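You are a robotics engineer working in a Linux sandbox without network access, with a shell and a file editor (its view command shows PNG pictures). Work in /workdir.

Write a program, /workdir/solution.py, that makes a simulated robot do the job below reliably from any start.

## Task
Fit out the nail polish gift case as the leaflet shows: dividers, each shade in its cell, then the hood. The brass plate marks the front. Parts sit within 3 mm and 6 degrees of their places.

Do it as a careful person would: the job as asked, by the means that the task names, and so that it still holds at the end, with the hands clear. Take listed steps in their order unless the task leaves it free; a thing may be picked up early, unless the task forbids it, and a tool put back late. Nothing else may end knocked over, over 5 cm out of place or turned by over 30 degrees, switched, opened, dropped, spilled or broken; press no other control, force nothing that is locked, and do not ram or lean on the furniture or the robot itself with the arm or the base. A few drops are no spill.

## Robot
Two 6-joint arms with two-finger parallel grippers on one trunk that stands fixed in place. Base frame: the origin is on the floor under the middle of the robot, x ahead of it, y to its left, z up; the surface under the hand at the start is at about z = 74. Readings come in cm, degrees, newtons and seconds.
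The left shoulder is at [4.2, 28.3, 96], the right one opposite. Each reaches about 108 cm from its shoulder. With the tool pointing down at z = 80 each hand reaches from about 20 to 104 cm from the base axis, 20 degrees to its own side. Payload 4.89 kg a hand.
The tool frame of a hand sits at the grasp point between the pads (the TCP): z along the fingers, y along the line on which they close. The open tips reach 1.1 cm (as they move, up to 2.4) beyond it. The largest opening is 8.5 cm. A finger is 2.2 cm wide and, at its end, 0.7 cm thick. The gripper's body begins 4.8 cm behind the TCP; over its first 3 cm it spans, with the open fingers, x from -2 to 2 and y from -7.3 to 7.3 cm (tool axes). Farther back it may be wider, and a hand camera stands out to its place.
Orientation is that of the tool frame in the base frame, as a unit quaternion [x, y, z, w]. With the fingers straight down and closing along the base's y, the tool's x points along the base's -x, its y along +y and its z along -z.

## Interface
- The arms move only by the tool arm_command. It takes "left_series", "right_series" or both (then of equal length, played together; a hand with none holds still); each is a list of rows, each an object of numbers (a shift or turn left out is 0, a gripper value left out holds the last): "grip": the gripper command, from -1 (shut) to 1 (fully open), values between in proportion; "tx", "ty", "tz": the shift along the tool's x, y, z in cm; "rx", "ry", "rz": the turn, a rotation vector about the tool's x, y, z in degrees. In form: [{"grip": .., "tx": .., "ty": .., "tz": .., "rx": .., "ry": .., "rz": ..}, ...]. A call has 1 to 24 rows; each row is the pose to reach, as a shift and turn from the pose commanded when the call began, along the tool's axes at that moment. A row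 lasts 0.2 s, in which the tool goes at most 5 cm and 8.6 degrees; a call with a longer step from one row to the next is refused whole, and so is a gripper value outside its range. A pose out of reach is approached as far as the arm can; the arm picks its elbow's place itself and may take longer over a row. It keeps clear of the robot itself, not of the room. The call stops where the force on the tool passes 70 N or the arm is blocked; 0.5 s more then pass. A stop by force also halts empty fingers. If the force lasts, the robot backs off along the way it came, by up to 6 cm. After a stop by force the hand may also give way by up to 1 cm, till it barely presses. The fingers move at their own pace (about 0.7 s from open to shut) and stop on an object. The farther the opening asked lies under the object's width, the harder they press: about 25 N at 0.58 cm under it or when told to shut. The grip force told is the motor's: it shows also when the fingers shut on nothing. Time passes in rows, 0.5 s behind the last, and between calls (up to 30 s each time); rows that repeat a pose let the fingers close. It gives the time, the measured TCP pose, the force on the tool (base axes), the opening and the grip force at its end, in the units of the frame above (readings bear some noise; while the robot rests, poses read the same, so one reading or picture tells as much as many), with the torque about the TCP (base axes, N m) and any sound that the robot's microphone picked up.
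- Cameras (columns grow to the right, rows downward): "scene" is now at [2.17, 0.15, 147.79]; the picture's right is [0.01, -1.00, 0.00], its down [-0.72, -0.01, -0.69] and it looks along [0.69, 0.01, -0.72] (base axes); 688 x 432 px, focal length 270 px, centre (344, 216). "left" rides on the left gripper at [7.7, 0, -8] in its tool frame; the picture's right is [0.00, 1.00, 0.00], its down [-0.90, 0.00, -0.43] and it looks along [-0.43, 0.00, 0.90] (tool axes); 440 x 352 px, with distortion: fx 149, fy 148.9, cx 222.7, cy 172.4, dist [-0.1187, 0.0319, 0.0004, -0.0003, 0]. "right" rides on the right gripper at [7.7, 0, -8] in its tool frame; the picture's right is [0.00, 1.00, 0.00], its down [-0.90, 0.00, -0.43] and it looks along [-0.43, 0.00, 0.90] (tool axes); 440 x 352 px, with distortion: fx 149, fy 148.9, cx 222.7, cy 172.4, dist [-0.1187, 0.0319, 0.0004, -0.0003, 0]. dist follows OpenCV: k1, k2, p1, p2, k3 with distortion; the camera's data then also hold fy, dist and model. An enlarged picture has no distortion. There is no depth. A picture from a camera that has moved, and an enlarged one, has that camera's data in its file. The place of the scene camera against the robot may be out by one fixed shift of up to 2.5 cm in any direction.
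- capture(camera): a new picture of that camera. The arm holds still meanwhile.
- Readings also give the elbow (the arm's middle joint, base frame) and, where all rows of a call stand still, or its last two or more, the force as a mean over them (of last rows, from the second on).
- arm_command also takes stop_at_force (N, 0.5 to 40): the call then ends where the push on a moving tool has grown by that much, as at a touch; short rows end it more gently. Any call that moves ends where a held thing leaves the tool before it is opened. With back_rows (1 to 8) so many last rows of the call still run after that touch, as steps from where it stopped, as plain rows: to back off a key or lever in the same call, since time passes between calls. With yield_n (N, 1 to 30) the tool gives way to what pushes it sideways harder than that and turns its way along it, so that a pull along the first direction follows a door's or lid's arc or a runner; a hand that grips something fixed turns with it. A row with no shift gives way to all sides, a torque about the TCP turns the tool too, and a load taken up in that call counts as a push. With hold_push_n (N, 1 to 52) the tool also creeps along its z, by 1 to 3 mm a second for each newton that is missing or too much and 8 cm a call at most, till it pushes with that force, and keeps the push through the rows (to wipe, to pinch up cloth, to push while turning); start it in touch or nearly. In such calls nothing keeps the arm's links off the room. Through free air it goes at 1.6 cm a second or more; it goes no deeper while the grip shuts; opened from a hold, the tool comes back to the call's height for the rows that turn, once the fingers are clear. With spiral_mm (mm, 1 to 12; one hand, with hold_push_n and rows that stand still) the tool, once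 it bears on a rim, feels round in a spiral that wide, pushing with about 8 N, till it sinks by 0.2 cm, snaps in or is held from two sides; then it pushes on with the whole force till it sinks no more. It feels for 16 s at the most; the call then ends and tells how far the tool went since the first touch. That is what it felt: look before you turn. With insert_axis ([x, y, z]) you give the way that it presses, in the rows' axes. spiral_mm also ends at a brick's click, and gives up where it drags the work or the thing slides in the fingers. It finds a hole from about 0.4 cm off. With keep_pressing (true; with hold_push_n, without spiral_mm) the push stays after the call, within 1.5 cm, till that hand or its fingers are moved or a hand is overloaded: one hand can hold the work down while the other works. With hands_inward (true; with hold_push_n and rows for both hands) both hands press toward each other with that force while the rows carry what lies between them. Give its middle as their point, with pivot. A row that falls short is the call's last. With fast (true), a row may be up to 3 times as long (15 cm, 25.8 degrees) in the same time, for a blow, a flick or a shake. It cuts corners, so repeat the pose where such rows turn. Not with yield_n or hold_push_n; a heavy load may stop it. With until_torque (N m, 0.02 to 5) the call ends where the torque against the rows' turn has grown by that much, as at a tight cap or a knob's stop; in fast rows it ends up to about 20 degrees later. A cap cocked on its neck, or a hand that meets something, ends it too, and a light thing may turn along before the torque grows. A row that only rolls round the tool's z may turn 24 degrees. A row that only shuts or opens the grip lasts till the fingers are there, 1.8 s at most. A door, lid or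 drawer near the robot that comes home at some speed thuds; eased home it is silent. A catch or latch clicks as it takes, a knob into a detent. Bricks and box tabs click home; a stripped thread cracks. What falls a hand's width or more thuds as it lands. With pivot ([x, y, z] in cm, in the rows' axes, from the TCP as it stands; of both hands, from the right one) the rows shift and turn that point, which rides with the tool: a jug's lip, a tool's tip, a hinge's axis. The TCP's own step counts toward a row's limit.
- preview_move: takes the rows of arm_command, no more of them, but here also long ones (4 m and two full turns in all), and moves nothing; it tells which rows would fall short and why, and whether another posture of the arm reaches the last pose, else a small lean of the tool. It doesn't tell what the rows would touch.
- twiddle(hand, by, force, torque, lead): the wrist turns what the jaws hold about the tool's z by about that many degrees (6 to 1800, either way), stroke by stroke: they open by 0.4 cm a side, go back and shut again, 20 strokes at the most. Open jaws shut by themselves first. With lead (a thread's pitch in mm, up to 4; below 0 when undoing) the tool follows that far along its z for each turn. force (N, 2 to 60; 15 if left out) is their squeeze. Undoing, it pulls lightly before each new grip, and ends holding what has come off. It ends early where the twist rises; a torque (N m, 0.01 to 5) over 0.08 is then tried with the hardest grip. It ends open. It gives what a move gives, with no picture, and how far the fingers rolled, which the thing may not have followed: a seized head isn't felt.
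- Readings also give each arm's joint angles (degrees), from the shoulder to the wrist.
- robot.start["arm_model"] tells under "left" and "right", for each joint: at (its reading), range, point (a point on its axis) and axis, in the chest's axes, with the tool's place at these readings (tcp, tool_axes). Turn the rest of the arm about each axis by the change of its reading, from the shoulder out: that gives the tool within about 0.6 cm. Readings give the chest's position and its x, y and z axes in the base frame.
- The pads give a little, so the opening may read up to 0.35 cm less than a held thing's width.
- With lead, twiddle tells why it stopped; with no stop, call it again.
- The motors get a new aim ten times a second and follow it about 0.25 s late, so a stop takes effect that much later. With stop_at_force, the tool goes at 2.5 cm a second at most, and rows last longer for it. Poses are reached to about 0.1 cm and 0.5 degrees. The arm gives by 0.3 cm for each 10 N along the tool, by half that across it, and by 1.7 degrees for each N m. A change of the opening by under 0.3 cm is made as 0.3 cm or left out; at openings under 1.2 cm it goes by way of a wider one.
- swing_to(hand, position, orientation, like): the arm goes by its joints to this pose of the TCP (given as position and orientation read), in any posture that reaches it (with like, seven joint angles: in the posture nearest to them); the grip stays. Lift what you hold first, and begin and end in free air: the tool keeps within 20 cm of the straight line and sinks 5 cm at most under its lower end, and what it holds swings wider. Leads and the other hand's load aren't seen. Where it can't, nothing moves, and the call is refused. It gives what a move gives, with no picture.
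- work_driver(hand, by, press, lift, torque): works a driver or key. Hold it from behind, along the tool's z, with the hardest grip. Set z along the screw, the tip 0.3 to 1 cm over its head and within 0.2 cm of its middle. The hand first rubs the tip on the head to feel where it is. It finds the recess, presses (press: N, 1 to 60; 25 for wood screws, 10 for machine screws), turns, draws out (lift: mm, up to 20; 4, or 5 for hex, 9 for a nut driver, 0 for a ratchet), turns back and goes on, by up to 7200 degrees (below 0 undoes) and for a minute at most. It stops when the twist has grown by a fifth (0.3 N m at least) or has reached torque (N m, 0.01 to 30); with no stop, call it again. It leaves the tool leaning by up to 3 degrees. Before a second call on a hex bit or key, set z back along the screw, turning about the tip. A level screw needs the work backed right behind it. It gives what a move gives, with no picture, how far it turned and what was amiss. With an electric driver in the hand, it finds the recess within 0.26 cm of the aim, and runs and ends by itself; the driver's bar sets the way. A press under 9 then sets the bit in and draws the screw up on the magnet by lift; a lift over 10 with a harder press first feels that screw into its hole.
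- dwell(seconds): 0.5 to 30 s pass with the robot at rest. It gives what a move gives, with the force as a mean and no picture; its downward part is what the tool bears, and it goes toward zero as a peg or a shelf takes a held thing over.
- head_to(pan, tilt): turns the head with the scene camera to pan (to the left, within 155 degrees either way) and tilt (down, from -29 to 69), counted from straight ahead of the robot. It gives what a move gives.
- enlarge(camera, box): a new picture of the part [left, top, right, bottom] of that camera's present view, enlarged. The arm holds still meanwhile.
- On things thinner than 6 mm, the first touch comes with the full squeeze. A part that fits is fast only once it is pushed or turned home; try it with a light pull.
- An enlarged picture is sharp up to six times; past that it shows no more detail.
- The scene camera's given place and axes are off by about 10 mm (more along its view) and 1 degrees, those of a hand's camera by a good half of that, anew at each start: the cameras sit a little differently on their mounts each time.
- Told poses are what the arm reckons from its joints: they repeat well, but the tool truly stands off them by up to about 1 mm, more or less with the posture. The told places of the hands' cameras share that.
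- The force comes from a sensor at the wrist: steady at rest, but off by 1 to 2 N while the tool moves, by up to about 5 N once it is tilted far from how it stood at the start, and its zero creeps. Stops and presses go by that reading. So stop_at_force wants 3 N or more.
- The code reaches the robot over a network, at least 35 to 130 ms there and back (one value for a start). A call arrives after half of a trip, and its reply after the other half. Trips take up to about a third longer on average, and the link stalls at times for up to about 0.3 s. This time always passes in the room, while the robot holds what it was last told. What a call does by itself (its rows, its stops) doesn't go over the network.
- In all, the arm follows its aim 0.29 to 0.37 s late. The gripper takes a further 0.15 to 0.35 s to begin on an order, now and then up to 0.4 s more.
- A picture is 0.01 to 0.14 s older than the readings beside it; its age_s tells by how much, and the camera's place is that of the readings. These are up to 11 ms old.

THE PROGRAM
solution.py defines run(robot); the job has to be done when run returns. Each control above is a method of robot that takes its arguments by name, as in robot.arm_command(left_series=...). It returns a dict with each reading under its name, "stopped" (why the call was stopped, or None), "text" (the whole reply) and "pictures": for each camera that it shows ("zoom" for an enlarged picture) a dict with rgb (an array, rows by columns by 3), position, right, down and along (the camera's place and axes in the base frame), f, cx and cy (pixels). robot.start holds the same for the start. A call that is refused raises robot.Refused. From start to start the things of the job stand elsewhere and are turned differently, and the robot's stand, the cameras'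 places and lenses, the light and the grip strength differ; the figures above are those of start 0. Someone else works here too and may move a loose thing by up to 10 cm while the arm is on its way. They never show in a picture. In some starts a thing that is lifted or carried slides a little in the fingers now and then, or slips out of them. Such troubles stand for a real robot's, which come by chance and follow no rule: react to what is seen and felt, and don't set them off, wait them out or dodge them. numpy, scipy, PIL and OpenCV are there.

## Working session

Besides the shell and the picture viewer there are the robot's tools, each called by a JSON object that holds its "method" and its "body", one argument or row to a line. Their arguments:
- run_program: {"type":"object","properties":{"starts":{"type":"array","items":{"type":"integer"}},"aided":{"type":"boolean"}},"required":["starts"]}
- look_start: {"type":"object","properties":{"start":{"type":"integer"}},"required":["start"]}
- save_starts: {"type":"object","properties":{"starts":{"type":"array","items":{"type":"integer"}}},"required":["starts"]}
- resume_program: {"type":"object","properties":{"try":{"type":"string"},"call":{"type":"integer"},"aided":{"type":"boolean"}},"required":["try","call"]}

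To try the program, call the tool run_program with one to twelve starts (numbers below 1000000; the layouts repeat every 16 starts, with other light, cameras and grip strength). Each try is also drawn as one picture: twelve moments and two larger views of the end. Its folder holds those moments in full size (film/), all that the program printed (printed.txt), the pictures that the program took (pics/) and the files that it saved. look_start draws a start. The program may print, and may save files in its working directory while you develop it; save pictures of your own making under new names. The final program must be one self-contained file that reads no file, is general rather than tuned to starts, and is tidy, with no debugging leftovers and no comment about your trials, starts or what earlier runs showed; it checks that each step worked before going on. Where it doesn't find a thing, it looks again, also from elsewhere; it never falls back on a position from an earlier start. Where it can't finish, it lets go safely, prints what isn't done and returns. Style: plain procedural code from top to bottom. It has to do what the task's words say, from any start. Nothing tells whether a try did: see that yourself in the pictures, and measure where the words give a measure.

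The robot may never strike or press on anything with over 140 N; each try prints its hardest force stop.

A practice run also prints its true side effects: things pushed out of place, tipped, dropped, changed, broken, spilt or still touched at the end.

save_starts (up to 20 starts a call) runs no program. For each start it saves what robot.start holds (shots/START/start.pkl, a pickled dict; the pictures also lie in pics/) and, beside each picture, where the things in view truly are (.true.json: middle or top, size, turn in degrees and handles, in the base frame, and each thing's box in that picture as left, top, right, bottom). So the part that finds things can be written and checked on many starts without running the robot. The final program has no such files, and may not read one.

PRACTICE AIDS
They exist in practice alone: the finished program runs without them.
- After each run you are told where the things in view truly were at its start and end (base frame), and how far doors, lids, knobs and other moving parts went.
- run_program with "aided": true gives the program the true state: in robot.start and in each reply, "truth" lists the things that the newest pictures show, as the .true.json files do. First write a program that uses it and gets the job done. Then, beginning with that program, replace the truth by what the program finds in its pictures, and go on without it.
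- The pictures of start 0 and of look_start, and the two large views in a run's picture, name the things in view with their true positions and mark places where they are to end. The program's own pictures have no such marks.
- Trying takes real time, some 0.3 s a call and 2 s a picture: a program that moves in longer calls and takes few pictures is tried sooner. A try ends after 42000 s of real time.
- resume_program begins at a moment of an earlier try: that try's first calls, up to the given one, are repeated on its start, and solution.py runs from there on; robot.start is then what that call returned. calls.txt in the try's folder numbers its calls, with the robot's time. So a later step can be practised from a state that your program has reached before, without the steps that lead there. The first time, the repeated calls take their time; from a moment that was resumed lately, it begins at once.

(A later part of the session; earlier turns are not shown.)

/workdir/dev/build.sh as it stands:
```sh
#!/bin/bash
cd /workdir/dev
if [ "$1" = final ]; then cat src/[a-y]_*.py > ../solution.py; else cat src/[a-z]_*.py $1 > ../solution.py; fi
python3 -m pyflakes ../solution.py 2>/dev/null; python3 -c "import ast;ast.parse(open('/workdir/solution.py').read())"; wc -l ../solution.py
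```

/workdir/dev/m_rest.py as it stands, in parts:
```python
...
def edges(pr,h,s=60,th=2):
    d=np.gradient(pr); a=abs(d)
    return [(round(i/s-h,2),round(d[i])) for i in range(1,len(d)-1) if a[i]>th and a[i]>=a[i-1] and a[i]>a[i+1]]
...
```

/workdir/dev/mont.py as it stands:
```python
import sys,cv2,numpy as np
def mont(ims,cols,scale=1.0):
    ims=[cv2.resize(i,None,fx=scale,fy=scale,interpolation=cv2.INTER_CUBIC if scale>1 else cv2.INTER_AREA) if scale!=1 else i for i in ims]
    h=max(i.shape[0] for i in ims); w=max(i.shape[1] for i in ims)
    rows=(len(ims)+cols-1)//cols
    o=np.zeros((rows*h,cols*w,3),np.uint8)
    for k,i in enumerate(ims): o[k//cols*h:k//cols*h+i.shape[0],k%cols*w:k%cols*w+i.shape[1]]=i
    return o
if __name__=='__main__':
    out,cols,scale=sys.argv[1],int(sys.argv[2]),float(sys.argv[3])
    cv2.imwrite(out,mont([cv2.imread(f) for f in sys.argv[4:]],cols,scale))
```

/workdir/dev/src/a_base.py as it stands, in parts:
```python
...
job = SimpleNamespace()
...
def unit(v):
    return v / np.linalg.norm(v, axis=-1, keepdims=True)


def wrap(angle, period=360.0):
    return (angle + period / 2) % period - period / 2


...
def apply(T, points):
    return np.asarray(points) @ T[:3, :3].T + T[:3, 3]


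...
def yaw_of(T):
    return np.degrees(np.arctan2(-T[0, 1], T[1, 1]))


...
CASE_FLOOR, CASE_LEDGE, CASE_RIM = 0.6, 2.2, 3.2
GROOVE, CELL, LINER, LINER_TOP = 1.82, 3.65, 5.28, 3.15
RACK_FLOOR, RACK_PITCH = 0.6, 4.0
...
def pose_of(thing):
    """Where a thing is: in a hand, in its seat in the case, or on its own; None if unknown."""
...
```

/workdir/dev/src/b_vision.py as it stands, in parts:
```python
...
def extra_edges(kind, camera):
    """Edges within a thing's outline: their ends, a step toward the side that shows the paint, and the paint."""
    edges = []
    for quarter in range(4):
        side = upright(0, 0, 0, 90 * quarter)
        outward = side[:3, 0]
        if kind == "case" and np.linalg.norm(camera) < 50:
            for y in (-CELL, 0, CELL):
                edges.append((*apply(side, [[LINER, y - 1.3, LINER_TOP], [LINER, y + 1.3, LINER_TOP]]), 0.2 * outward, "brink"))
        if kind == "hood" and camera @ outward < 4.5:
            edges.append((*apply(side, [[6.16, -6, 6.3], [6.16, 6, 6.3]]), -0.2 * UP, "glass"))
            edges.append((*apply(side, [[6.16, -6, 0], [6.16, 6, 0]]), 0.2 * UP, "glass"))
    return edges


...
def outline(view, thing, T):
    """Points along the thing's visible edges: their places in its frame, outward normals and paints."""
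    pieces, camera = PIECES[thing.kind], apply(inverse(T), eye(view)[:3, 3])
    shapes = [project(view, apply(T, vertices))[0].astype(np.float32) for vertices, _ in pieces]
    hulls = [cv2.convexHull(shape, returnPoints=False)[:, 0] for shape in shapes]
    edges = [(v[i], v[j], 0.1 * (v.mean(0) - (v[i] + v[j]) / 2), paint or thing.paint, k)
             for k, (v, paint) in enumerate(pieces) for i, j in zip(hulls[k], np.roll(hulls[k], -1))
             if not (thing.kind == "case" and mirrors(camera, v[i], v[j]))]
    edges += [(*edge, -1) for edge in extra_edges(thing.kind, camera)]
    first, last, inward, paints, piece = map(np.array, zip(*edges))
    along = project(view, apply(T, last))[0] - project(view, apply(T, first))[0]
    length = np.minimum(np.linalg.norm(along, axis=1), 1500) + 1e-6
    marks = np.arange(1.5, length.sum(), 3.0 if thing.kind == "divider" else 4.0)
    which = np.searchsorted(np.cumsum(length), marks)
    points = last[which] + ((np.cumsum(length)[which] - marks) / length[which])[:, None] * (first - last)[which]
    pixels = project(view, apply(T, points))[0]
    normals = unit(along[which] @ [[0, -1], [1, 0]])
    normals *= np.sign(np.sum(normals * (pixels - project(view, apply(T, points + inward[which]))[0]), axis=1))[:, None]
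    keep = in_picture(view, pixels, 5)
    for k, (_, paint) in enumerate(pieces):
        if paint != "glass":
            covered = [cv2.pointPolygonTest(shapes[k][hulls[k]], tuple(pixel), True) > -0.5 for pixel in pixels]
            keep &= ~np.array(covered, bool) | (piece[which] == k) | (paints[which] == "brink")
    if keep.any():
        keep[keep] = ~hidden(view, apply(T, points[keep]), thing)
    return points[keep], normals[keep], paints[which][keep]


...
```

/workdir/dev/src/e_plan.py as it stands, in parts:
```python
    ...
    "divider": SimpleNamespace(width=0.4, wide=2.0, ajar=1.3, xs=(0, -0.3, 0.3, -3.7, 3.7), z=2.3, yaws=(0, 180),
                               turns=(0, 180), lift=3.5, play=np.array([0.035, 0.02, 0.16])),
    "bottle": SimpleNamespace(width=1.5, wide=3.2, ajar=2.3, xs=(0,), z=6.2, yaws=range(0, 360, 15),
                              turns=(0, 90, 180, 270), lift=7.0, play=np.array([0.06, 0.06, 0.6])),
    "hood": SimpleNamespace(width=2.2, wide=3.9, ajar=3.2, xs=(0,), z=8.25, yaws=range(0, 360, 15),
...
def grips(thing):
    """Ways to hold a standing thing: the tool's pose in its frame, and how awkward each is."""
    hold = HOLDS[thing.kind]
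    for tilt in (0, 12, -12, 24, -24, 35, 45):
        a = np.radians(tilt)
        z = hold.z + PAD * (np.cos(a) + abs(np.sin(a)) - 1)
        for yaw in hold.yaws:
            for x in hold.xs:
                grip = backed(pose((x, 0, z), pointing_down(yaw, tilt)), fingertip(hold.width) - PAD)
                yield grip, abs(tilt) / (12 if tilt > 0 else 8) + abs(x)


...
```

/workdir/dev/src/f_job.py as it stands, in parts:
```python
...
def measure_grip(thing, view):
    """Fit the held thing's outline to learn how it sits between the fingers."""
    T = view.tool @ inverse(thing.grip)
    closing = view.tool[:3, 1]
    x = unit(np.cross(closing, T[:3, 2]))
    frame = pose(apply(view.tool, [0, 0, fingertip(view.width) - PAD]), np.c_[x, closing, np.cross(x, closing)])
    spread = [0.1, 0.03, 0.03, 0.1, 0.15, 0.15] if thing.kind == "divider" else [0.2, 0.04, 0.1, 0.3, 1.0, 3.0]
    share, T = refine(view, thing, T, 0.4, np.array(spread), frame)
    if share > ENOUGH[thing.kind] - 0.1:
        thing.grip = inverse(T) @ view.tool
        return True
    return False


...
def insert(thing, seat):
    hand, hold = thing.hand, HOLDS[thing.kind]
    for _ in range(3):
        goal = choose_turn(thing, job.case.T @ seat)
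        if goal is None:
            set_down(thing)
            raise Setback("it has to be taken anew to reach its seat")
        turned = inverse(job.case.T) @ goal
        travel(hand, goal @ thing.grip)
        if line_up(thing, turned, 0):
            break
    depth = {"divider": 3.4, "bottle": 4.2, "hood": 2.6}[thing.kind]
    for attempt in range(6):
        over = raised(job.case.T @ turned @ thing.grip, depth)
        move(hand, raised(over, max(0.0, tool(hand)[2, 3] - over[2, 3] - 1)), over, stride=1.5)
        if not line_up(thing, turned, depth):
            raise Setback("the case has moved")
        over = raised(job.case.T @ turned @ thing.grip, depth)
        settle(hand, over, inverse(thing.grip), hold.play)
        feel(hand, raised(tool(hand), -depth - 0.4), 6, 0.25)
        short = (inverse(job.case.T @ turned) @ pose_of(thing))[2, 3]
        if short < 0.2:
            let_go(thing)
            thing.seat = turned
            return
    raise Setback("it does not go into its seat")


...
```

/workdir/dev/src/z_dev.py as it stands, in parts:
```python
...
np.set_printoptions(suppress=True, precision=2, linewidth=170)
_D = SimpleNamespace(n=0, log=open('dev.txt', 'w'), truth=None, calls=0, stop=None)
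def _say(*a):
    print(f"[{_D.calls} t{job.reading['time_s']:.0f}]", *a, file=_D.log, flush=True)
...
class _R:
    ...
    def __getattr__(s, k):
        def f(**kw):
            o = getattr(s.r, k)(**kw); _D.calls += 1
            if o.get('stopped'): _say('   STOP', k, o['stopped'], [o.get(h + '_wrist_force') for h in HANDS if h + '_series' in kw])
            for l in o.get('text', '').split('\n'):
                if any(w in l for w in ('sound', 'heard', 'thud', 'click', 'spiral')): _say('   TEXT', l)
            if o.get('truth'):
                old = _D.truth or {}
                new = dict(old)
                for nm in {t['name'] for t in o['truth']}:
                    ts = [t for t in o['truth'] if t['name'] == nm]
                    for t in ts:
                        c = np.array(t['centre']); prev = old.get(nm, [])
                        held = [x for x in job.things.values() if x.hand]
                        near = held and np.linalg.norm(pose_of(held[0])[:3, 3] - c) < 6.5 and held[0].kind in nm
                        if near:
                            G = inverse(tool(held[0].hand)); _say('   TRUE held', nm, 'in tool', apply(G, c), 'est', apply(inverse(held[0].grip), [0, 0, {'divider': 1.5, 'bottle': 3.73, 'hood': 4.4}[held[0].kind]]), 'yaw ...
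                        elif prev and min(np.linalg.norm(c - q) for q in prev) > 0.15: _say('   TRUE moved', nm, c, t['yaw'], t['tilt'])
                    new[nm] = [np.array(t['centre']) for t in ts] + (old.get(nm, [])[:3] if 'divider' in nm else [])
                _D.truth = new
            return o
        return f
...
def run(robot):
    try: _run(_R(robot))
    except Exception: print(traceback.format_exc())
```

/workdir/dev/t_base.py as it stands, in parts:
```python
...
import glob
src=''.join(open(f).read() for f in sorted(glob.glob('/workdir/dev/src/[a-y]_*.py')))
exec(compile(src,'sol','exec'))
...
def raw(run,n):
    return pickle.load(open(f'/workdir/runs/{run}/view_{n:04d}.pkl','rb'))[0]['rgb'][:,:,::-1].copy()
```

View /workdir/dev/a.png

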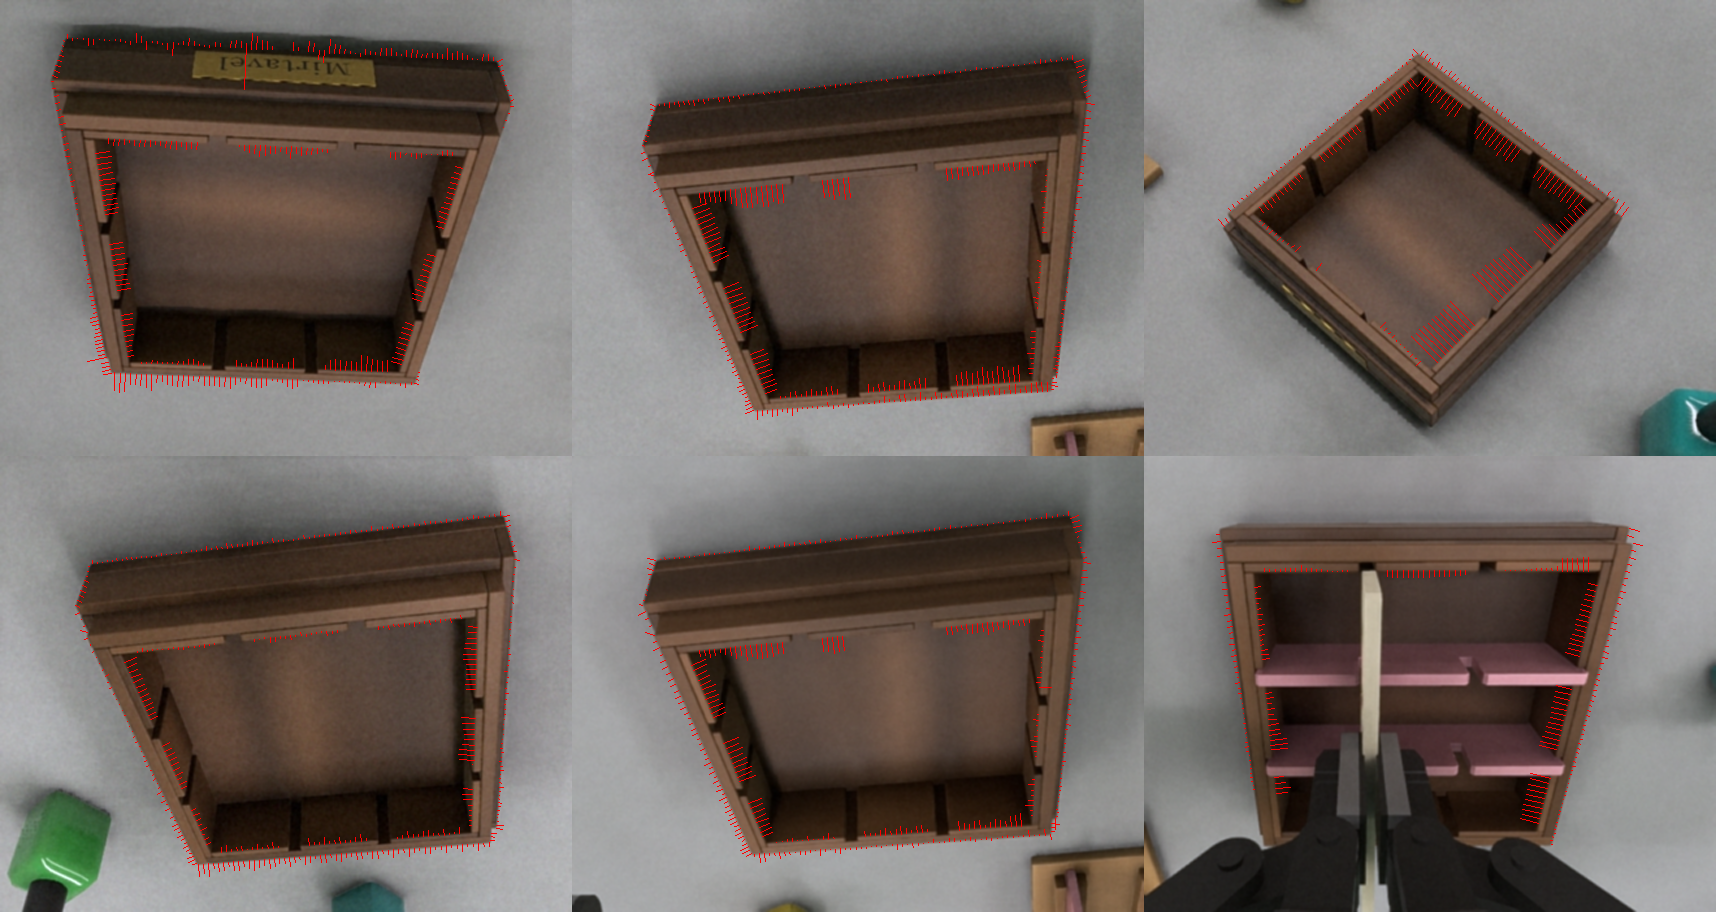

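```bash
cd /workdir/dev && cat > ed.py <<'E'
def sub(f,old,new,count=1):
    p='/workdir/dev/src/'+f+'.py'; s=open(p).read()
    assert old in s,(f,old[:60]); open(p,'w').write(s.replace(old,new) if count==0 else s.replace(old,new,count))
def block(f,a,b,new):
    p='/workdir/dev/src/'+f+'.py'; s=open(p).read()
    i=s.index(a); j=s.index(b,i+1) if b else len(s); open(p,'w').write(s[:i]+new+s[j:])
E
python3 - <<'E'
from ed import *
sub('a_base','5.28, 3.15','5.3, 3.15')
sub('b_vision','''        if kind == "hood" and camera''','''            if 0 < unit(camera - 6.46 * outward) @ outward < 0.1:
                edges.append((*apply(side, [[6.46, -6.2, 2.2], [6.46, 6.2, 2.2]]), -0.2 * outward, "wood"))
        if kind == "hood" and camera''')
sub('b_vision','''| (piece[which] == k) | (paints[which] == "brink")''','''| (piece[which] == k) | ((piece[which] < 0) & (thing.kind == "case"))''')
sub('e_plan','''    for tilt in (0, 12, -12, 24, -24, 35, 45):''','''    for tilt in (0, 10, -12, 22, -24, 34, 45):''')
sub('e_plan','''abs(tilt) / (12 if tilt > 0 else 8) + abs(x)''','''abs(tilt - hold.tilt) / (12 if tilt > hold.tilt else 6) + abs(x)''')
sub('e_plan','turns=(0, 180), lift','tilt=10, turns=(0, 180), lift')
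sub('e_plan','turns=(0, 90, 180, 270), lift','tilt=0, turns=(0, 90, 180, 270), lift',0)
sub('f_job','[0.2, 0.04, 0.1, 0.3, 1.0, 3.0]','[0.15, 0.04, 0.25, 0.3, 0.7, 3.0]')
sub('f_job','if short < 0.2:','if short < 0.8:')
sub('f_job','"divider": 3.4, "bottle": 4.2, "hood": 2.6','"divider": 3.8, "bottle": 4.3, "hood": 2.6')
block('z_dev',"            if o.get('truth'):","            return o","""            if o.get('truth') and k in ('enlarge', 'capture'):
                held = [x for x in job.things.values() if x.hand]; ts = list(o['truth'])
                for x in held:
                    mine = [t for t in ts if x.kind in t['name'] and (x.kind != 'bottle' or x.paint in t['name'])]
                    mid = np.array([0, 0, {'divider': 1.5, 'bottle': 3.73, 'hood': 4.4}[x.kind]]); P = pose_of(x)
                    if mine:
                        t = min(mine, key=lambda t: np.linalg.norm(apply(P, mid) - t['centre'])); ts.remove(t)
                        _say('   TRUE held', t['name'], 'true-est', t['centre'] - apply(P, mid), 'dyaw', round(wrap(t['yaw'] - yaw_of(P), 90), 1), 'tilt', t['tilt'])
                for t in ts:
                    c = np.array(t['centre']); prev = _D.truth.setdefault(t['name'], [])
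                    if prev and min(np.linalg.norm(c - q) for q in prev) > 0.15: _say('   TRUE moved', t['name'], c, t['yaw'], t['tilt'], 'from', prev[-1])
                    if not prev or min(np.linalg.norm(c - q) for q in prev) > 0.15: prev.append(c)
""")
sub('z_dev','truth=None','truth={}')
sub('z_dev',"o['stopped'], [o","o['stopped'][:90], [o")
sub('z_dev',"    except Exception:","    except Exception:")
E
./build.sh
```

```text
1308 ../solution.py
```

{"method": "run_program", "body": {
  "starts": [0,1,2,3],
  "aided": true
}}

```text
start 0: the program ran to its end; ended at 348 s after 218 calls; force stops 0; side effects: gift polish white is still touched; picture: runs/009_start0/film.png
truly, at the start (base frame, cm): gift case middle [63.4, 1.9, 75.6], turned 87.0 degrees; pink divider middle [70.5, -17.0, 76.1], turned -90.0 degrees; pink divider middle [74.5, -17.0, 76.1], turned -90.0 degrees; cream divider middle [78.5, -17.0, 76.1], turned -90.0 degrees; cream divider middle [82.5, -17.0, 76.1], turned -90.0 degrees; red polish bottle middle [84.6, 29.0, 77.7], turned 91.0 degrees; orange polish bottle middle [84.8, -6.5, 77.7], turned 173.0 degrees; yellow polish bottle middle [55.5, -15.3, 77.7], turned -153.0 degrees; pink polish bottle middle [60.2, 28.7, 77.7], turned -23.0 degrees; white polish bottle middle [72.6, 38.8, 77.7], turned -17.0 degrees; green polish bottle middle [76.0, 7.2, 77.7], turned 124.0 degrees; purple polish bottle middle [92.2, 11.1, 77.7], turned -153.0 degrees; blue polish bottle middle [82.5, 21.2, 77.7], turned 107.0 degrees; teal polish bottle middle [63.7, 16.8, 77.7], turned 32.0 degrees; clear hood middle [81.4, -37.3, 78.4], turned -133.0 degrees
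truly, at the end (base frame, cm): gift case middle [62.8, -1.0, 75.6], turned 83.0 degrees; pink divider middle [61.0, -0.9, 76.1], turned -97.0 degrees; pink divider middle [64.6, -1.3, 76.1], turned -97.0 degrees; cream divider middle [63.0, 0.8, 76.1], turned -7.0 degrees; cream divider middle [62.6, -2.8, 76.1], turned -6.0 degrees; red polish bottle middle [58.8, -4.2, 78.3], turned 83.0 degrees; orange polish bottle middle [59.2, -0.6, 78.3], turned 173.0 degrees; yellow polish bottle middle [59.6, 3.1, 78.3], turned 173.0 degrees; pink polish bottle middle [60.2, 28.7, 77.7], turned -23.0 degrees; white polish bottle middle [42.6, 54.7, 94.8], turned 12.0 degrees; green polish bottle middle [63.4, 2.7, 78.3], turned 83.0 degrees; purple polish bottle middle [92.2, 11.1, 77.7], turned -153.0 degrees; blue polish bottle middle [82.5, 21.2, 77.7], turned 107.0 degrees; teal polish bottle middle [63.7, 16.8, 77.7], turned 32.0 degrees; clear hood middle [81.4, -37.3, 78.4], turned -133.0 degrees
white polish: it is not in the fingers as it was
white polish: it is not in the fingers as it was
white polish: it is not in the fingers as it was
white polish: it is not in the fingers as it was
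Not done: white polish

start 1: the program ran to its end; ended at 492 s after 330 calls; force stops 0; side effects: polish hood is still touched; picture: runs/009_start1/film.png
truly, at the start (base frame, cm): gift case middle [74.3, -0.2, 75.6], turned -94.0 degrees; pink divider middle [70.5, -17.0, 76.1], turned -90.0 degrees; pink divider middle [74.5, -17.0, 76.1], turned -90.0 degrees; cream divider middle [78.5, -17.0, 76.1], turned -90.0 degrees; cream divider middle [82.5, -17.0, 76.1], turned -90.0 degrees; red polish bottle middle [85.8, 7.5, 77.7], turned 175.0 degrees; orange polish bottle middle [91.1, -10.4, 77.7], turned 32.0 degrees; yellow polish bottle middle [61.7, -10.2, 77.7], turned 51.0 degrees; pink polish bottle middle [68.9, 16.8, 77.7], turned -3.0 degrees; white polish bottle middle [77.9, 23.3, 77.7], turned -97.0 degrees; green polish bottle middle [61.1, 21.2, 77.7], turned -117.0 degrees; purple polish bottle middle [81.7, 32.0, 77.7], turned 147.0 degrees; blue polish bottle middle [83.8, 38.4, 77.7], turned 26.0 degrees; teal polish bottle middle [74.7, 30.1, 77.7], turned -174.0 degrees; clear hood middle [62.3, -31.5, 78.4], turned -84.0 degrees
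truly, at the end (base frame, cm): gift case middle [74.3, -0.2, 75.6], turned -94.0 degrees; pink divider middle [76.1, -0.3, 76.1], turned -93.0 degrees; pink divider middle [72.5, -0.1, 76.1], turned -93.0 degrees; cream divider middle [74.2, -2.0, 76.1], turned -4.0 degrees; cream divider middle [74.4, 1.6, 76.1], turned -4.0 degrees; red polish bottle middle [78.1, 3.1, 78.3], turned 176.0 degrees; orange polish bottle middle [77.9, -0.4, 78.3], turned -4.0 degrees; yellow polish bottle middle [77.7, -4.1, 78.3], turned 86.0 degrees; pink polish bottle middle [74.6, 3.4, 78.3], turned -4.0 degrees; white polish bottle middle [74.3, -0.1, 78.3], turned -93.0 degrees; green polish bottle middle [74.0, -3.8, 78.3], turned -94.0 degrees; purple polish bottle middle [70.8, 3.7, 78.3], turned 177.0 degrees; blue polish bottle middle [70.6, 0.0, 78.3], turned -4.0 degrees; teal polish bottle middle [70.4, -3.6, 78.3], turned 176.0 degrees; clear hood middle [42.1, -54.0, 94.5], turned -85.0 degrees
teal polish: it is not where it was
teal polish: the case is not where it was
blue polish: it is not where it was
hood: the case is not where it was
hood: the case is not where it was
hood: the case is not where it was
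hood: the case is not where it was
Not done: hood

start 2: the program ran to its end; ended at 494 s after 304 calls; force stops 0; side effects: none; picture: runs/009_start2/film.png
truly, at the start (base frame, cm): gift case middle [75.7, -0.2, 75.6], turned 98.0 degrees; pink divider middle [75.5, -17.0, 76.1], turned -90.0 degrees; pink divider middle [79.5, -17.0, 76.1], turned -90.0 degrees; cream divider middle [83.5, -17.0, 76.1], turned -90.0 degrees; cream divider middle [87.5, -17.0, 76.1], turned -90.0 degrees; red polish bottle middle [74.8, 14.2, 77.7], turned 18.0 degrees; orange polish bottle middle [85.9, 19.1, 77.7], turned -4.0 degrees; yellow polish bottle middle [68.5, -21.3, 77.7], turned -100.0 degrees; pink polish bottle middle [90.3, -1.5, 77.7], turned 100.0 degrees; white polish bottle middle [89.9, 9.3, 77.7], turned -70.0 degrees; green polish bottle middle [61.9, 16.1, 77.7], turned -7.0 degrees; purple polish bottle middle [67.5, 32.3, 77.7], turned 11.0 degrees; blue polish bottle middle [76.7, 32.0, 77.7], turned -177.0 degrees; teal polish bottle middle [94.5, 25.2, 77.7], turned 84.0 degrees; clear hood middle [79.4, -33.7, 78.4], turned 156.0 degrees
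truly, at the end (base frame, cm): gift case middle [75.7, -0.2, 75.6], turned 98.0 degrees; pink divider middle [73.9, -0.4, 76.1], turned -82.0 degrees; pink divider middle [77.5, 0.1, 76.1], turned -82.0 degrees; cream divider middle [75.5, 1.7, 76.1], turned -172.0 degrees; cream divider middle [75.9, -1.9, 76.1], turned 8.0 degrees; red polish bottle middle [72.5, -4.2, 78.3], turned 7.0 degrees; orange polish bottle middle [72.0, -0.6, 78.3], turned 8.0 degrees; yellow polish bottle middle [71.6, 2.9, 78.3], turned -82.0 degrees; pink polish bottle middle [76.2, -3.8, 78.3], turned 98.0 degrees; white polish bottle middle [75.7, -0.1, 78.3], turned -82.0 degrees; green polish bottle middle [75.2, 3.5, 78.3], turned 8.0 degrees; purple polish bottle middle [79.8, -3.3, 78.3], turned 8.0 degrees; blue polish bottle middle [79.3, 0.3, 78.3], turned -172.0 degrees; teal polish bottle middle [78.9, 4.0, 78.3], turned 98.0 degrees; clear hood middle [75.7, -0.1, 80.6], turned -172.0 degrees

start 3: the program ran to its end; ended at 559 s after 326 calls; force stops 0; side effects: polish hood is still touched; picture: runs/009_start3/film.png
truly, at the start (base frame, cm): gift case middle [77.5, -15.5, 75.6], turned 172.0 degrees; pink divider middle [70.5, -32.0, 76.1], turned -90.0 degrees; pink divider middle [74.5, -32.0, 76.1], turned -90.0 degrees; cream divider middle [78.5, -32.0, 76.1], turned -90.0 degrees; cream divider middle [82.5, -32.0, 76.1], turned -90.0 degrees; red polish bottle middle [79.3, 0.8, 77.7], turned -103.0 degrees; orange polish bottle middle [67.9, 6.7, 77.7], turned 50.0 degrees; yellow polish bottle middle [74.7, 9.5, 77.7], turned 167.0 degrees; pink polish bottle middle [59.8, 7.0, 77.7], turned 144.0 degrees; white polish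 bottle middle [93.3, -23.8, 77.7], turned -118.0 degrees; green polish bottle middle [61.4, -12.8, 77.7], turned 150.0 degrees; purple polish bottle middle [67.6, 0.5, 77.7], turned -17.0 degrees; blue polish bottle middle [83.2, 17.2, 77.7], turned -129.0 degrees; teal polish bottle middle [102.1, 4.6, 77.7], turned -72.0 degrees; clear hood middle [84.6, -51.1, 78.4], turned -66.0 degrees
truly, at the end (base frame, cm): gift case middle [77.5, -15.5, 75.6], turned 172.0 degrees; pink divider middle [77.3, -17.2, 76.1], turned -8.0 degrees; pink divider middle [77.8, -13.7, 76.1], turned -8.0 degrees; cream divider middle [79.3, -15.7, 76.1], turned -98.0 degrees; cream divider middle [75.8, -15.2, 76.1], turned -98.0 degrees; red polish bottle middle [80.5, -19.4, 78.3], turned -98.0 degrees; orange polish bottle middle [77.1, -19.0, 78.3], turned 82.0 degrees; yellow polish bottle middle [73.4, -18.5, 78.3], turned 171.0 degrees; pink polish bottle middle [81.2, -15.9, 78.3], turned 172.0 degrees; white polish bottle middle [77.5, -15.5, 78.3], turned -98.0 degrees; green polish bottle middle [74.0, -14.9, 78.3], turned 171.0 degrees; purple polish bottle middle [81.7, -12.4, 78.3], turned -7.0 degrees; blue polish bottle middle [78.1, -11.8, 78.3], turned -99.0 degrees; teal polish bottle middle [74.5, -11.4, 78.3], turned -98.0 degrees; clear hood middle [42.0, -54.0, 94.8], turned -70.0 degrees
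left cream divider: the right hand was stopped: stopped in row 4 (right hand): the held thing left the tool; the commanded pose is now the measured one
blue polish: it is not where it was
hood: the case is not where it was
hood: the case is not where it was
hood: the case is not where it was
hood: the case is not where it was
Not done: hood
```

```bash
cd /workdir/runs; for s in 0 1 2 3; do echo == $s; grep -E "MOUNT|TRUE moved|PRINT|TEXT|left the tool" 009_start$s/dev.txt | cut -c1-150 | awk '!/TRUE moved/ || !/ 78.3\]| 76.1\]/' | head -24; done
```

```text
== 0
[27 t41] MOUNT right [-0.48  0.12 -0.27] [ 0.75 -0.26 -0.09] [1.   0.96 0.48 0.99 0.97 0.81 0.55] case [63.46  1.86 74.02] yaw 87.49 tilt 0.08
[32 t49] MOUNT scene [ 0.65  1.63 -0.22] [0.53 0.82 0.07] [1.] case [63.46  1.86 74.02] yaw 87.49 tilt 0.00
[52 t84] MOUNT left [-0.15 -0.01  0.85] [-0.12  0.64 -0.08] [0.66 0.45 0.73 0.99 0.82 0.71 0.9 ] case [63.51  1.85 74.11] yaw 87.31 tilt 0.13
[210 t338]    TRUE moved gift case [62.8 -1.  75.6] 83.0 0 from [63.4  1.9 75.6]
[210 t338] PRINT white polish: it is not in the fingers as it was
[212 t340] PRINT white polish: it is not in the fingers as it was
[214 t341] PRINT white polish: it is not in the fingers as it was
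[216 t342] PRINT white polish: it is not in the fingers as it was
[216 t342] PRINT Not done: white polish
== 1
[25 t38] MOUNT right [ 0.25  0.19 -0.04] [-0.27  0.5   0.43] [0.93 0.92 0.88 0.95 0.98 0.72 0.87] case [74.23 -0.23 73.98] yaw -3.71 tilt 0.10
[30 t45] MOUNT scene [-0.19  2.3   0.65] [-0.39  0.48  0.95] [1.] case [74.23 -0.23 73.98] yaw -3.71 tilt 0.00
[47 t77] MOUNT left [-0.09 -0.11  0.05] [-0.76 -0.27  0.14] [0.95 0.93 0.89 0.9  0.5  0.96 0.57] case [74.22 -0.16 74.  ] yaw -93.37 tilt 0.09
[237 t366] PRINT teal polish: it is not where it was
[253 t386] PRINT teal polish: the case is not where it was
[266 t403] PRINT blue polish: it is not where it was
[319 t482] PRINT hood: the case is not where it was
[322 t484] PRINT hood: the case is not where it was
[325 t485] PRINT hood: the case is not where it was
[328 t486] PRINT hood: the case is not where it was
[328 t486] PRINT Not done: hood
== 2
[25 t42] MOUNT right [-0.15  0.4   1.24] [-0.33 -0.21  0.1 ] [0.98 0.97 0.65 0.78 0.98 0.97 0.54] case [75.66 -0.14 73.98] yaw 7.61 tilt 0.09
[30 t48] MOUNT scene [-0.1   0.69  0.29] [-0.29  1.02  0.17] [1.] case [75.66 -0.14 73.98] yaw 7.61 tilt 0.00
[49 t82] MOUNT left [-0.57  0.65 -0.45] [-0.38 -0.5  -0.46] [0.93 0.63 0.91 1.   0.93 1.   0.98] case [75.7  -0.16 74.09] yaw 97.59 tilt 0.05
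== 3
[25 t43] MOUNT right [-0.28  0.11 -0.24] [-0.06  0.1   0.07] [1.   0.67 0.91 0.66 1.   0.86 0.93] case [ 77.54 -15.41  74.05] yaw 81.80 tilt 0.07
[30 t51] MOUNT scene [ 1.32  1.77 -0.88] [ 0.68 -0.17 -0.68] [1.] case [ 77.54 -15.41  74.05] yaw 81.80 tilt 0.00
[48 t86] MOUNT left [-0.02 -0.17 -0.81] [-0.34 -0.18 -0.71] [0.96 0.52 0.92 0.99 0.9  0.99 0.71] case [ 77.57 -15.44  74.02] yaw 171.59 tilt 0.00
[95 t168]    STOP arm_command stopped in row 4 (right hand): the held thing left the tool; the commanded pose is now the [[0.4, -0.9, 0.2]]
[95 t169] PRINT left cream divider: the right hand was stopped: stopped in row 4 (right hand): the held thing left the tool; the commanded pose is now
[261 t453] PRINT blue polish: it is not where it was
[313 t546] PRINT hood: the case is not where it was
[318 t550] PRINT hood: the case is not where it was
[321 t552] PRINT hood: the case is not where it was
[324 t553] PRINT hood: the case is not where it was
[324 t553] PRINT Not done: hood
```

```bash
cd /workdir/runs && for s in 0 3; do echo == $s; grep -E "BEGIN|TRUE held|feel left" 009_start$s/dev.txt | sed -E 's/ polish bottle//; s/\[-?[0-9.]+, .*//; s/true-est//; s/TRUE held//' | cut -c1-90 | awk '/BEGIN/{printf "\n"} {gsub(/ +/," "); sub(/\[[0-9]+ t[0-9]+\]/,""); sub(/(pink|cream) divider \[/,"["); printf "%s;", $0}' | cut -c1-330; echo; done
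```

```text
== 0

 BEGIN back pink divider; feel left 0.01 ; [-0.03 0.07 0.03] dyaw 0.7 tilt 0; [-0.18 -0.01 0.05] dyaw 0.6 tilt 0; feel left 0.33 ;
 BEGIN front pink divider; feel left -0.03 ; [-0.09 0.03 0.05] dyaw 0.6 tilt 0; [-0.15 0.05 -0.01] dyaw -0.1 tilt 0; feel left 0.21 ;
 BEGIN left cream divider; feel left 0.05 ; [ 0.08 0.01 -0.06] dyaw -0.4 tilt 1; [-0.03 0.04 -0.03] dyaw -0.4 tilt 1; feel left 0.35 ;
 BEGIN right cream divider; feel left 0.01 ; [-0. -0.06 -0.01] dyaw -0.3 tilt 0; [ 0.02 0.05 -0.06] dyaw -0.3 tilt 0; feel left 0.41 ;
 BEGIN yellow polish; feel left -0.02 ; yellow [ 0.02 0.02 -0.01] dyaw -0.8 tilt 0; yellow [ 0.04 0. -0.03] dyaw -0.5 tilt 0; feel left 0.4 ;
 BEGIN orange polish; feel left -0.02 ; orange [ 0.04 -0.04 -0.35] dyaw -2.4 tilt 0; orange [-0.01 0.04 -0.02] dyaw -0.9 tilt 0; feel left 0.37 ;
 BEGIN red polish; feel left -0.02 ; red [-0.05 -0.03 -0.15] dyaw 0.4 tilt 0; red [-0.07 0.04 -0.05] dyaw -0.1 tilt 0; feel left 0.36 ;
 BEGIN green polish; feel left 0.02 ; green [-0.04 -0.06 -0.03] dyaw -2.4 tilt 1; green [-0.16 -0.02 0.23] dyaw -0.5 tilt 1; feel left 0.32 ;
 BEGIN white polish; feel left 0.01 ; white [ 0.67 0.5 -1.7 ] dyaw 2.5 tilt 15; white [ 0.71 0.43 -1.65] dyaw 2.5 tilt 16; white [ 0.78 0.45 -1.69] dyaw 2.5 tilt 16; white [ 0.68 0.45 -1.69] dyaw 2.5 tilt 16;

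== 3

 BEGIN back pink divider; feel left 0.08 ; [ 0.02 0.01 -0.03] dyaw -0.5 tilt 0; [-0.07 -0.01 -0.04] dyaw 0.1 tilt 0; feel left 0.39 ;
 BEGIN front pink divider; feel left 0.0 ; [-0.04 -0.04 -0.09] dyaw 0.4 tilt 0; [-0.03 -0.08 -0.09] dyaw 0.4 tilt 0; feel left 0.39 ;
 BEGIN left cream divider; feel left 0.0 ; feel left -0.01 ; [ 0.01 -0.07 0.04] dyaw -0.1 tilt 1; [-0.05 -0.07 -0.02] dyaw 0.4 tilt 0; feel left 0.36 ;
 BEGIN right cream divider; feel left -0.02 ; [ 0.01 -0.09 -0.03] dyaw -0.1 tilt 0; [ 0.04 -0.04 -0.04] dyaw 0.3 tilt 0; feel left 0.35 ;
 BEGIN yellow polish; feel left -0.01 ; yellow [ 0.01 -0.1 -0.06] dyaw -4.8 tilt 1; yellow [-0.04 -0. -0.01] dyaw 0.2 tilt 0; feel left 0.35 ;
 BEGIN orange polish; feel left -0.08 ; orange [ 0.05 -0.08 0.06] dyaw -0.6 tilt 0; orange [ 0.07 -0.08 -0.18] dyaw -0.1 tilt 0; feel left 0.56 ;
 BEGIN red polish; feel left -0.1 ; red [ 0.02 -0.03 0.01] dyaw 0.1 tilt 1; red [-0.11 0.12 0.42] dyaw -0.1 tilt 1; feel left -0.01 ;
 BEGIN green polish; feel left 0.02 ; green [-0.01 0.05 -0.01] dyaw 1.3 tilt 0; green [ 0.04 -0.02 -0.18] dyaw 0.2 tilt 0; feel left 0.52 ;
 BEGIN white polish; feel left -0.01 ; white [-0.04 -0.06 -0.08] dyaw 0.2 tilt 0; white [ 0.01 -0.05 0.12] dyaw 0.1 tilt 1; feel left 0.41 ;
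 BEGIN pink polish; feel left -0.01 ; pink [-0.05 -0.03 -0.06] dyaw -0.2 tilt 0; pink [ 0.02 -0.07 -0.13] dyaw -0.1 tilt 0; feel left 0.54 ;
 BEGIN teal polish; feel left 0.05 ; teal [-0.02 -0.07 -0.22] dyaw 1.3 tilt 1; teal [ 0.02 0.03 -0.24] dyaw -0.8 tilt 0; feel left 0.58 ;
 BEGIN blue polish; feel left 0.06 ; blue [0.02 0.04 0.03] dyaw -0.8 tilt 1; blue [ 0.02 -0.08 0.21] dyaw -1.7 tilt 1; feel left 0.33 ;
 BEGIN purple polish; feel left 0.03 ; purple [-0.07 -0.01 0.07] dyaw -2.9 tilt 0; purple [-0.06 -0.02 0.04] dyaw 1.3 tilt 0; feel left 0.26 ;
 BEGIN hood; feel left -0.03 ; clear hood [-0.07 -0.09 -0.08] dyaw 0.0 tilt 0; clear hood [-0.07 -0.09 -0.08] dyaw 0.0 tilt 0; clear hood [-0.08 -0.08 -0.14] dyaw -0.5 tilt 0; clear hood [-0.02 -0.08 -0.15] dyaw 0.1 tilt 0; clear hood [-0.02 -0.08 -0.15] dyaw 0.1 tilt 0; clear hood [-0.01 -0.1 -0.1 ] dyaw 0.1 tilt 0; clear hood 
```

```bash
cd /workdir/runs && sed -n '/BEGIN white/,/PRINT white/p' 009_start0/dev.txt | grep -v "TRUE moved.*\(divider\|polish\)" | cut -c1-170; sed -n '/BEGIN teal/,/PRINT teal polish: the case/p' 009_start1/dev.txt | cut -c1-170 | grep -v "refine teal" | head -34; python3 - <<'E'
import sys; sys.path.insert(0,'/workdir/dev')
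from t_base import *
import glob,os
def after(run,n,k): return [int(os.path.basename(f)[5:9]) for f in sorted(glob.glob(f'/workdir/runs/{run}/view_*')) if int(os.path.basename(f)[5:9])>=n][:k]
ims=[raw('009_start0',n) for n in after('009_start0',199,4)]+[raw('009_start1',n) for n in after('009_start1',236,2)+after('009_start1',251,2)+after('009_start1',317,3)]+[raw('009_start3',n) for n in after('009_start3',311,1)]
cv2.imwrite('/workdir/dev/a.png',mont([i[:352,:440] for i in ims],4))
E
```

```text
[199 t322] BEGIN white polish
[199 t322]   plan white polish left [73.27 39.33 81.52] yaw 15.00 tilt 0.00
[202 t326]      refine white polish v202 w0.5 share 0.98 [72.68 38.83 74.03] yaw -17.28 tilt 0.01 shift [-0.59 -0.51  0.  ]
[202 t326]   sight left white polish True [72.68 38.83 74.03] yaw -17.28 tilt 0.01
[202 t326]   plan white polish left [72.67 38.83 81.52] yaw 12.72 tilt 0.01
[204 t328]      refine white polish v204 w0.5 share 0.99 [72.65 38.83 74.04] yaw -17.34 tilt 0.02 shift [-0.03  0.    0.01]
[204 t328]   sight left white polish True [72.65 38.83 74.04] yaw -17.34 tilt 0.02
[206 t331]   feel left 0.01 [-0.8, 0.3, 0.5] [-0.04, -0.11, 0.02] [72.61 38.83 81.54] yaw 12.86 tilt 0.23
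[208 t335]   closed 1.5 24.4 [0.5, 0.4, -0.9]
[210 t338]    TRUE held white polish bottle true-est [ 0.67  0.5  -1.7 ] dyaw 2.5 tilt 15
[210 t338]    TRUE moved gift case [62.8 -1.  75.6] 83.0 0 from [63.4  1.9 75.6]
[210 t338]      refine case v210 w0.5 share 0.52 [63.23  2.18 74.1 ] yaw 83.41 tilt 0.19 shift [-0.22  0.36 -0.01]
[210 t338]      scan case v210 0.59 [63.06 -0.58 74.11] yaw 88.00 tilt 0.00
[210 t338]      refine case v210 w1.0 share 0.96 [62.85 -1.05 74.11] yaw 83.42 tilt 0.01 shift [-0.2  -0.47 -0.  ]
[210 t338]   sight left case True [62.85 -1.05 74.11] yaw 83.42 tilt 0.01
[210 t338]      refine white polish v210 w0.4 share 0.32 [63.17  1.35 84.1 ] yaw -6.56 tilt 1.53 shift [-0.25 -0.45  0.23]
[210 t338]   grip False foot in tool [-0.01  0.    7.5 ] w 1.5
[210 t338] PRINT white polish: it is not in the fingers as it was
[232 t362] BEGIN teal polish
[232 t362]   plan teal polish left [75.   30.27 81.48] yaw 75.00 tilt 0.00
[235 t366]    TRUE moved pink polish bottle [74.6  3.4 78.3] -4.0 0 from [68.9 16.8 77.7]
[235 t366]      scan teal polish v235 0.82 [74.6  30.27 74.  ] yaw -0.00 tilt 0.00
[236 t366]      scan teal polish v236 0.91 [74.8  30.27 74.  ] yaw -0.00 tilt 0.00
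[237 t366]      scan teal polish v237 0.90 [74.8  30.27 74.  ] yaw -0.00 tilt 0.00
[237 t366]   sight left teal polish False [75.   30.27 73.98] yaw -0.00 tilt 0.00
[237 t366] PRINT teal polish: it is not where it was
[241 t370] SURVEY case [74.3 -0.2]; teal polish [75.  30.3]; blue polish [84.1 38.5]; purple polish [82.4 32.2]; hood [ 62.2 -31.6]
[241 t370]   plan teal polish left [75.   30.27 81.5 ] yaw 45.00 tilt 0.00
[243 t375]      scan teal polish v243 0.78 [74.6  30.27 74.  ] yaw -0.00 tilt 0.00
[243 t375]   sight left teal polish True [74.68 30.11 73.98] yaw 7.26 tilt 0.01
[243 t375]   plan teal polish left [74.68 30.1  81.47] yaw 52.26 tilt 0.01
[245 t376]      scan teal polish v245 0.93 [74.68 30.11 74.  ] yaw -0.00 tilt 0.00
[245 t376]   sight left teal polish True [74.66 30.1  73.96] yaw 9.91 tilt 0.01
[247 t380]   feel left -0.05 [0.0, -0.4, 0.4] [0.05, 0.0, 0.02] [74.67 30.14 81.41] yaw 52.57 tilt 0.00
[249 t383]   closed 1.51 35.4 [-0.5, -0.7, -1.3]
[251 t386]    TRUE held teal polish bottle true-est [0.03 0.04 0.06] dyaw -3.3 tilt 0
[251 t386]      refine case v251 w0.5 share 0.37 [74.19 -0.38 74.19] yaw -93.87 tilt 0.07 shift [-0.07 -0.17  0.15]
[251 t386]      scan case v251 0.62 [73.86 -0.62 74.  ] yaw 88.00 tilt 0.00
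[251 t386]      refine case v251 w1.0 share 0.42 [74.2  -0.38 74.09] yaw 86.17 tilt 0.06 shift [0.35 0.24 0.09]
[252 t386]    TRUE held teal polish bottle true-est [0.03 0.04 0.06] dyaw -3.3 tilt 0
[252 t386]      scan case v252 0.60 [74.26 -0.22 74.  ] yaw 88.00 tilt 0.00
[253 t386]    TRUE held teal polish bottle true-est [0.03 0.04 0.06] dyaw -3.3 tilt 0
[253 t386]      refine case v253 w0.5 share 0.42 [74.2  -0.37 74.12] yaw 86.17 tilt 0.07 shift [-0.06 -0.15  0.12]
[253 t386]      scan case v253 0.63 [73.86 -0.62 74.  ] yaw 88.00 tilt 0.00
[253 t386]      refine case v253 w1.0 share 0.42 [74.2  -0.38 74.13] yaw 86.20 tilt 0.07 shift [0.34 0.24 0.12]
[253 t386]   sight left case False [74.26 -0.22 74.04] yaw -93.37 tilt 0.04
[253 t386] PRINT teal polish: the case is not where it was
```

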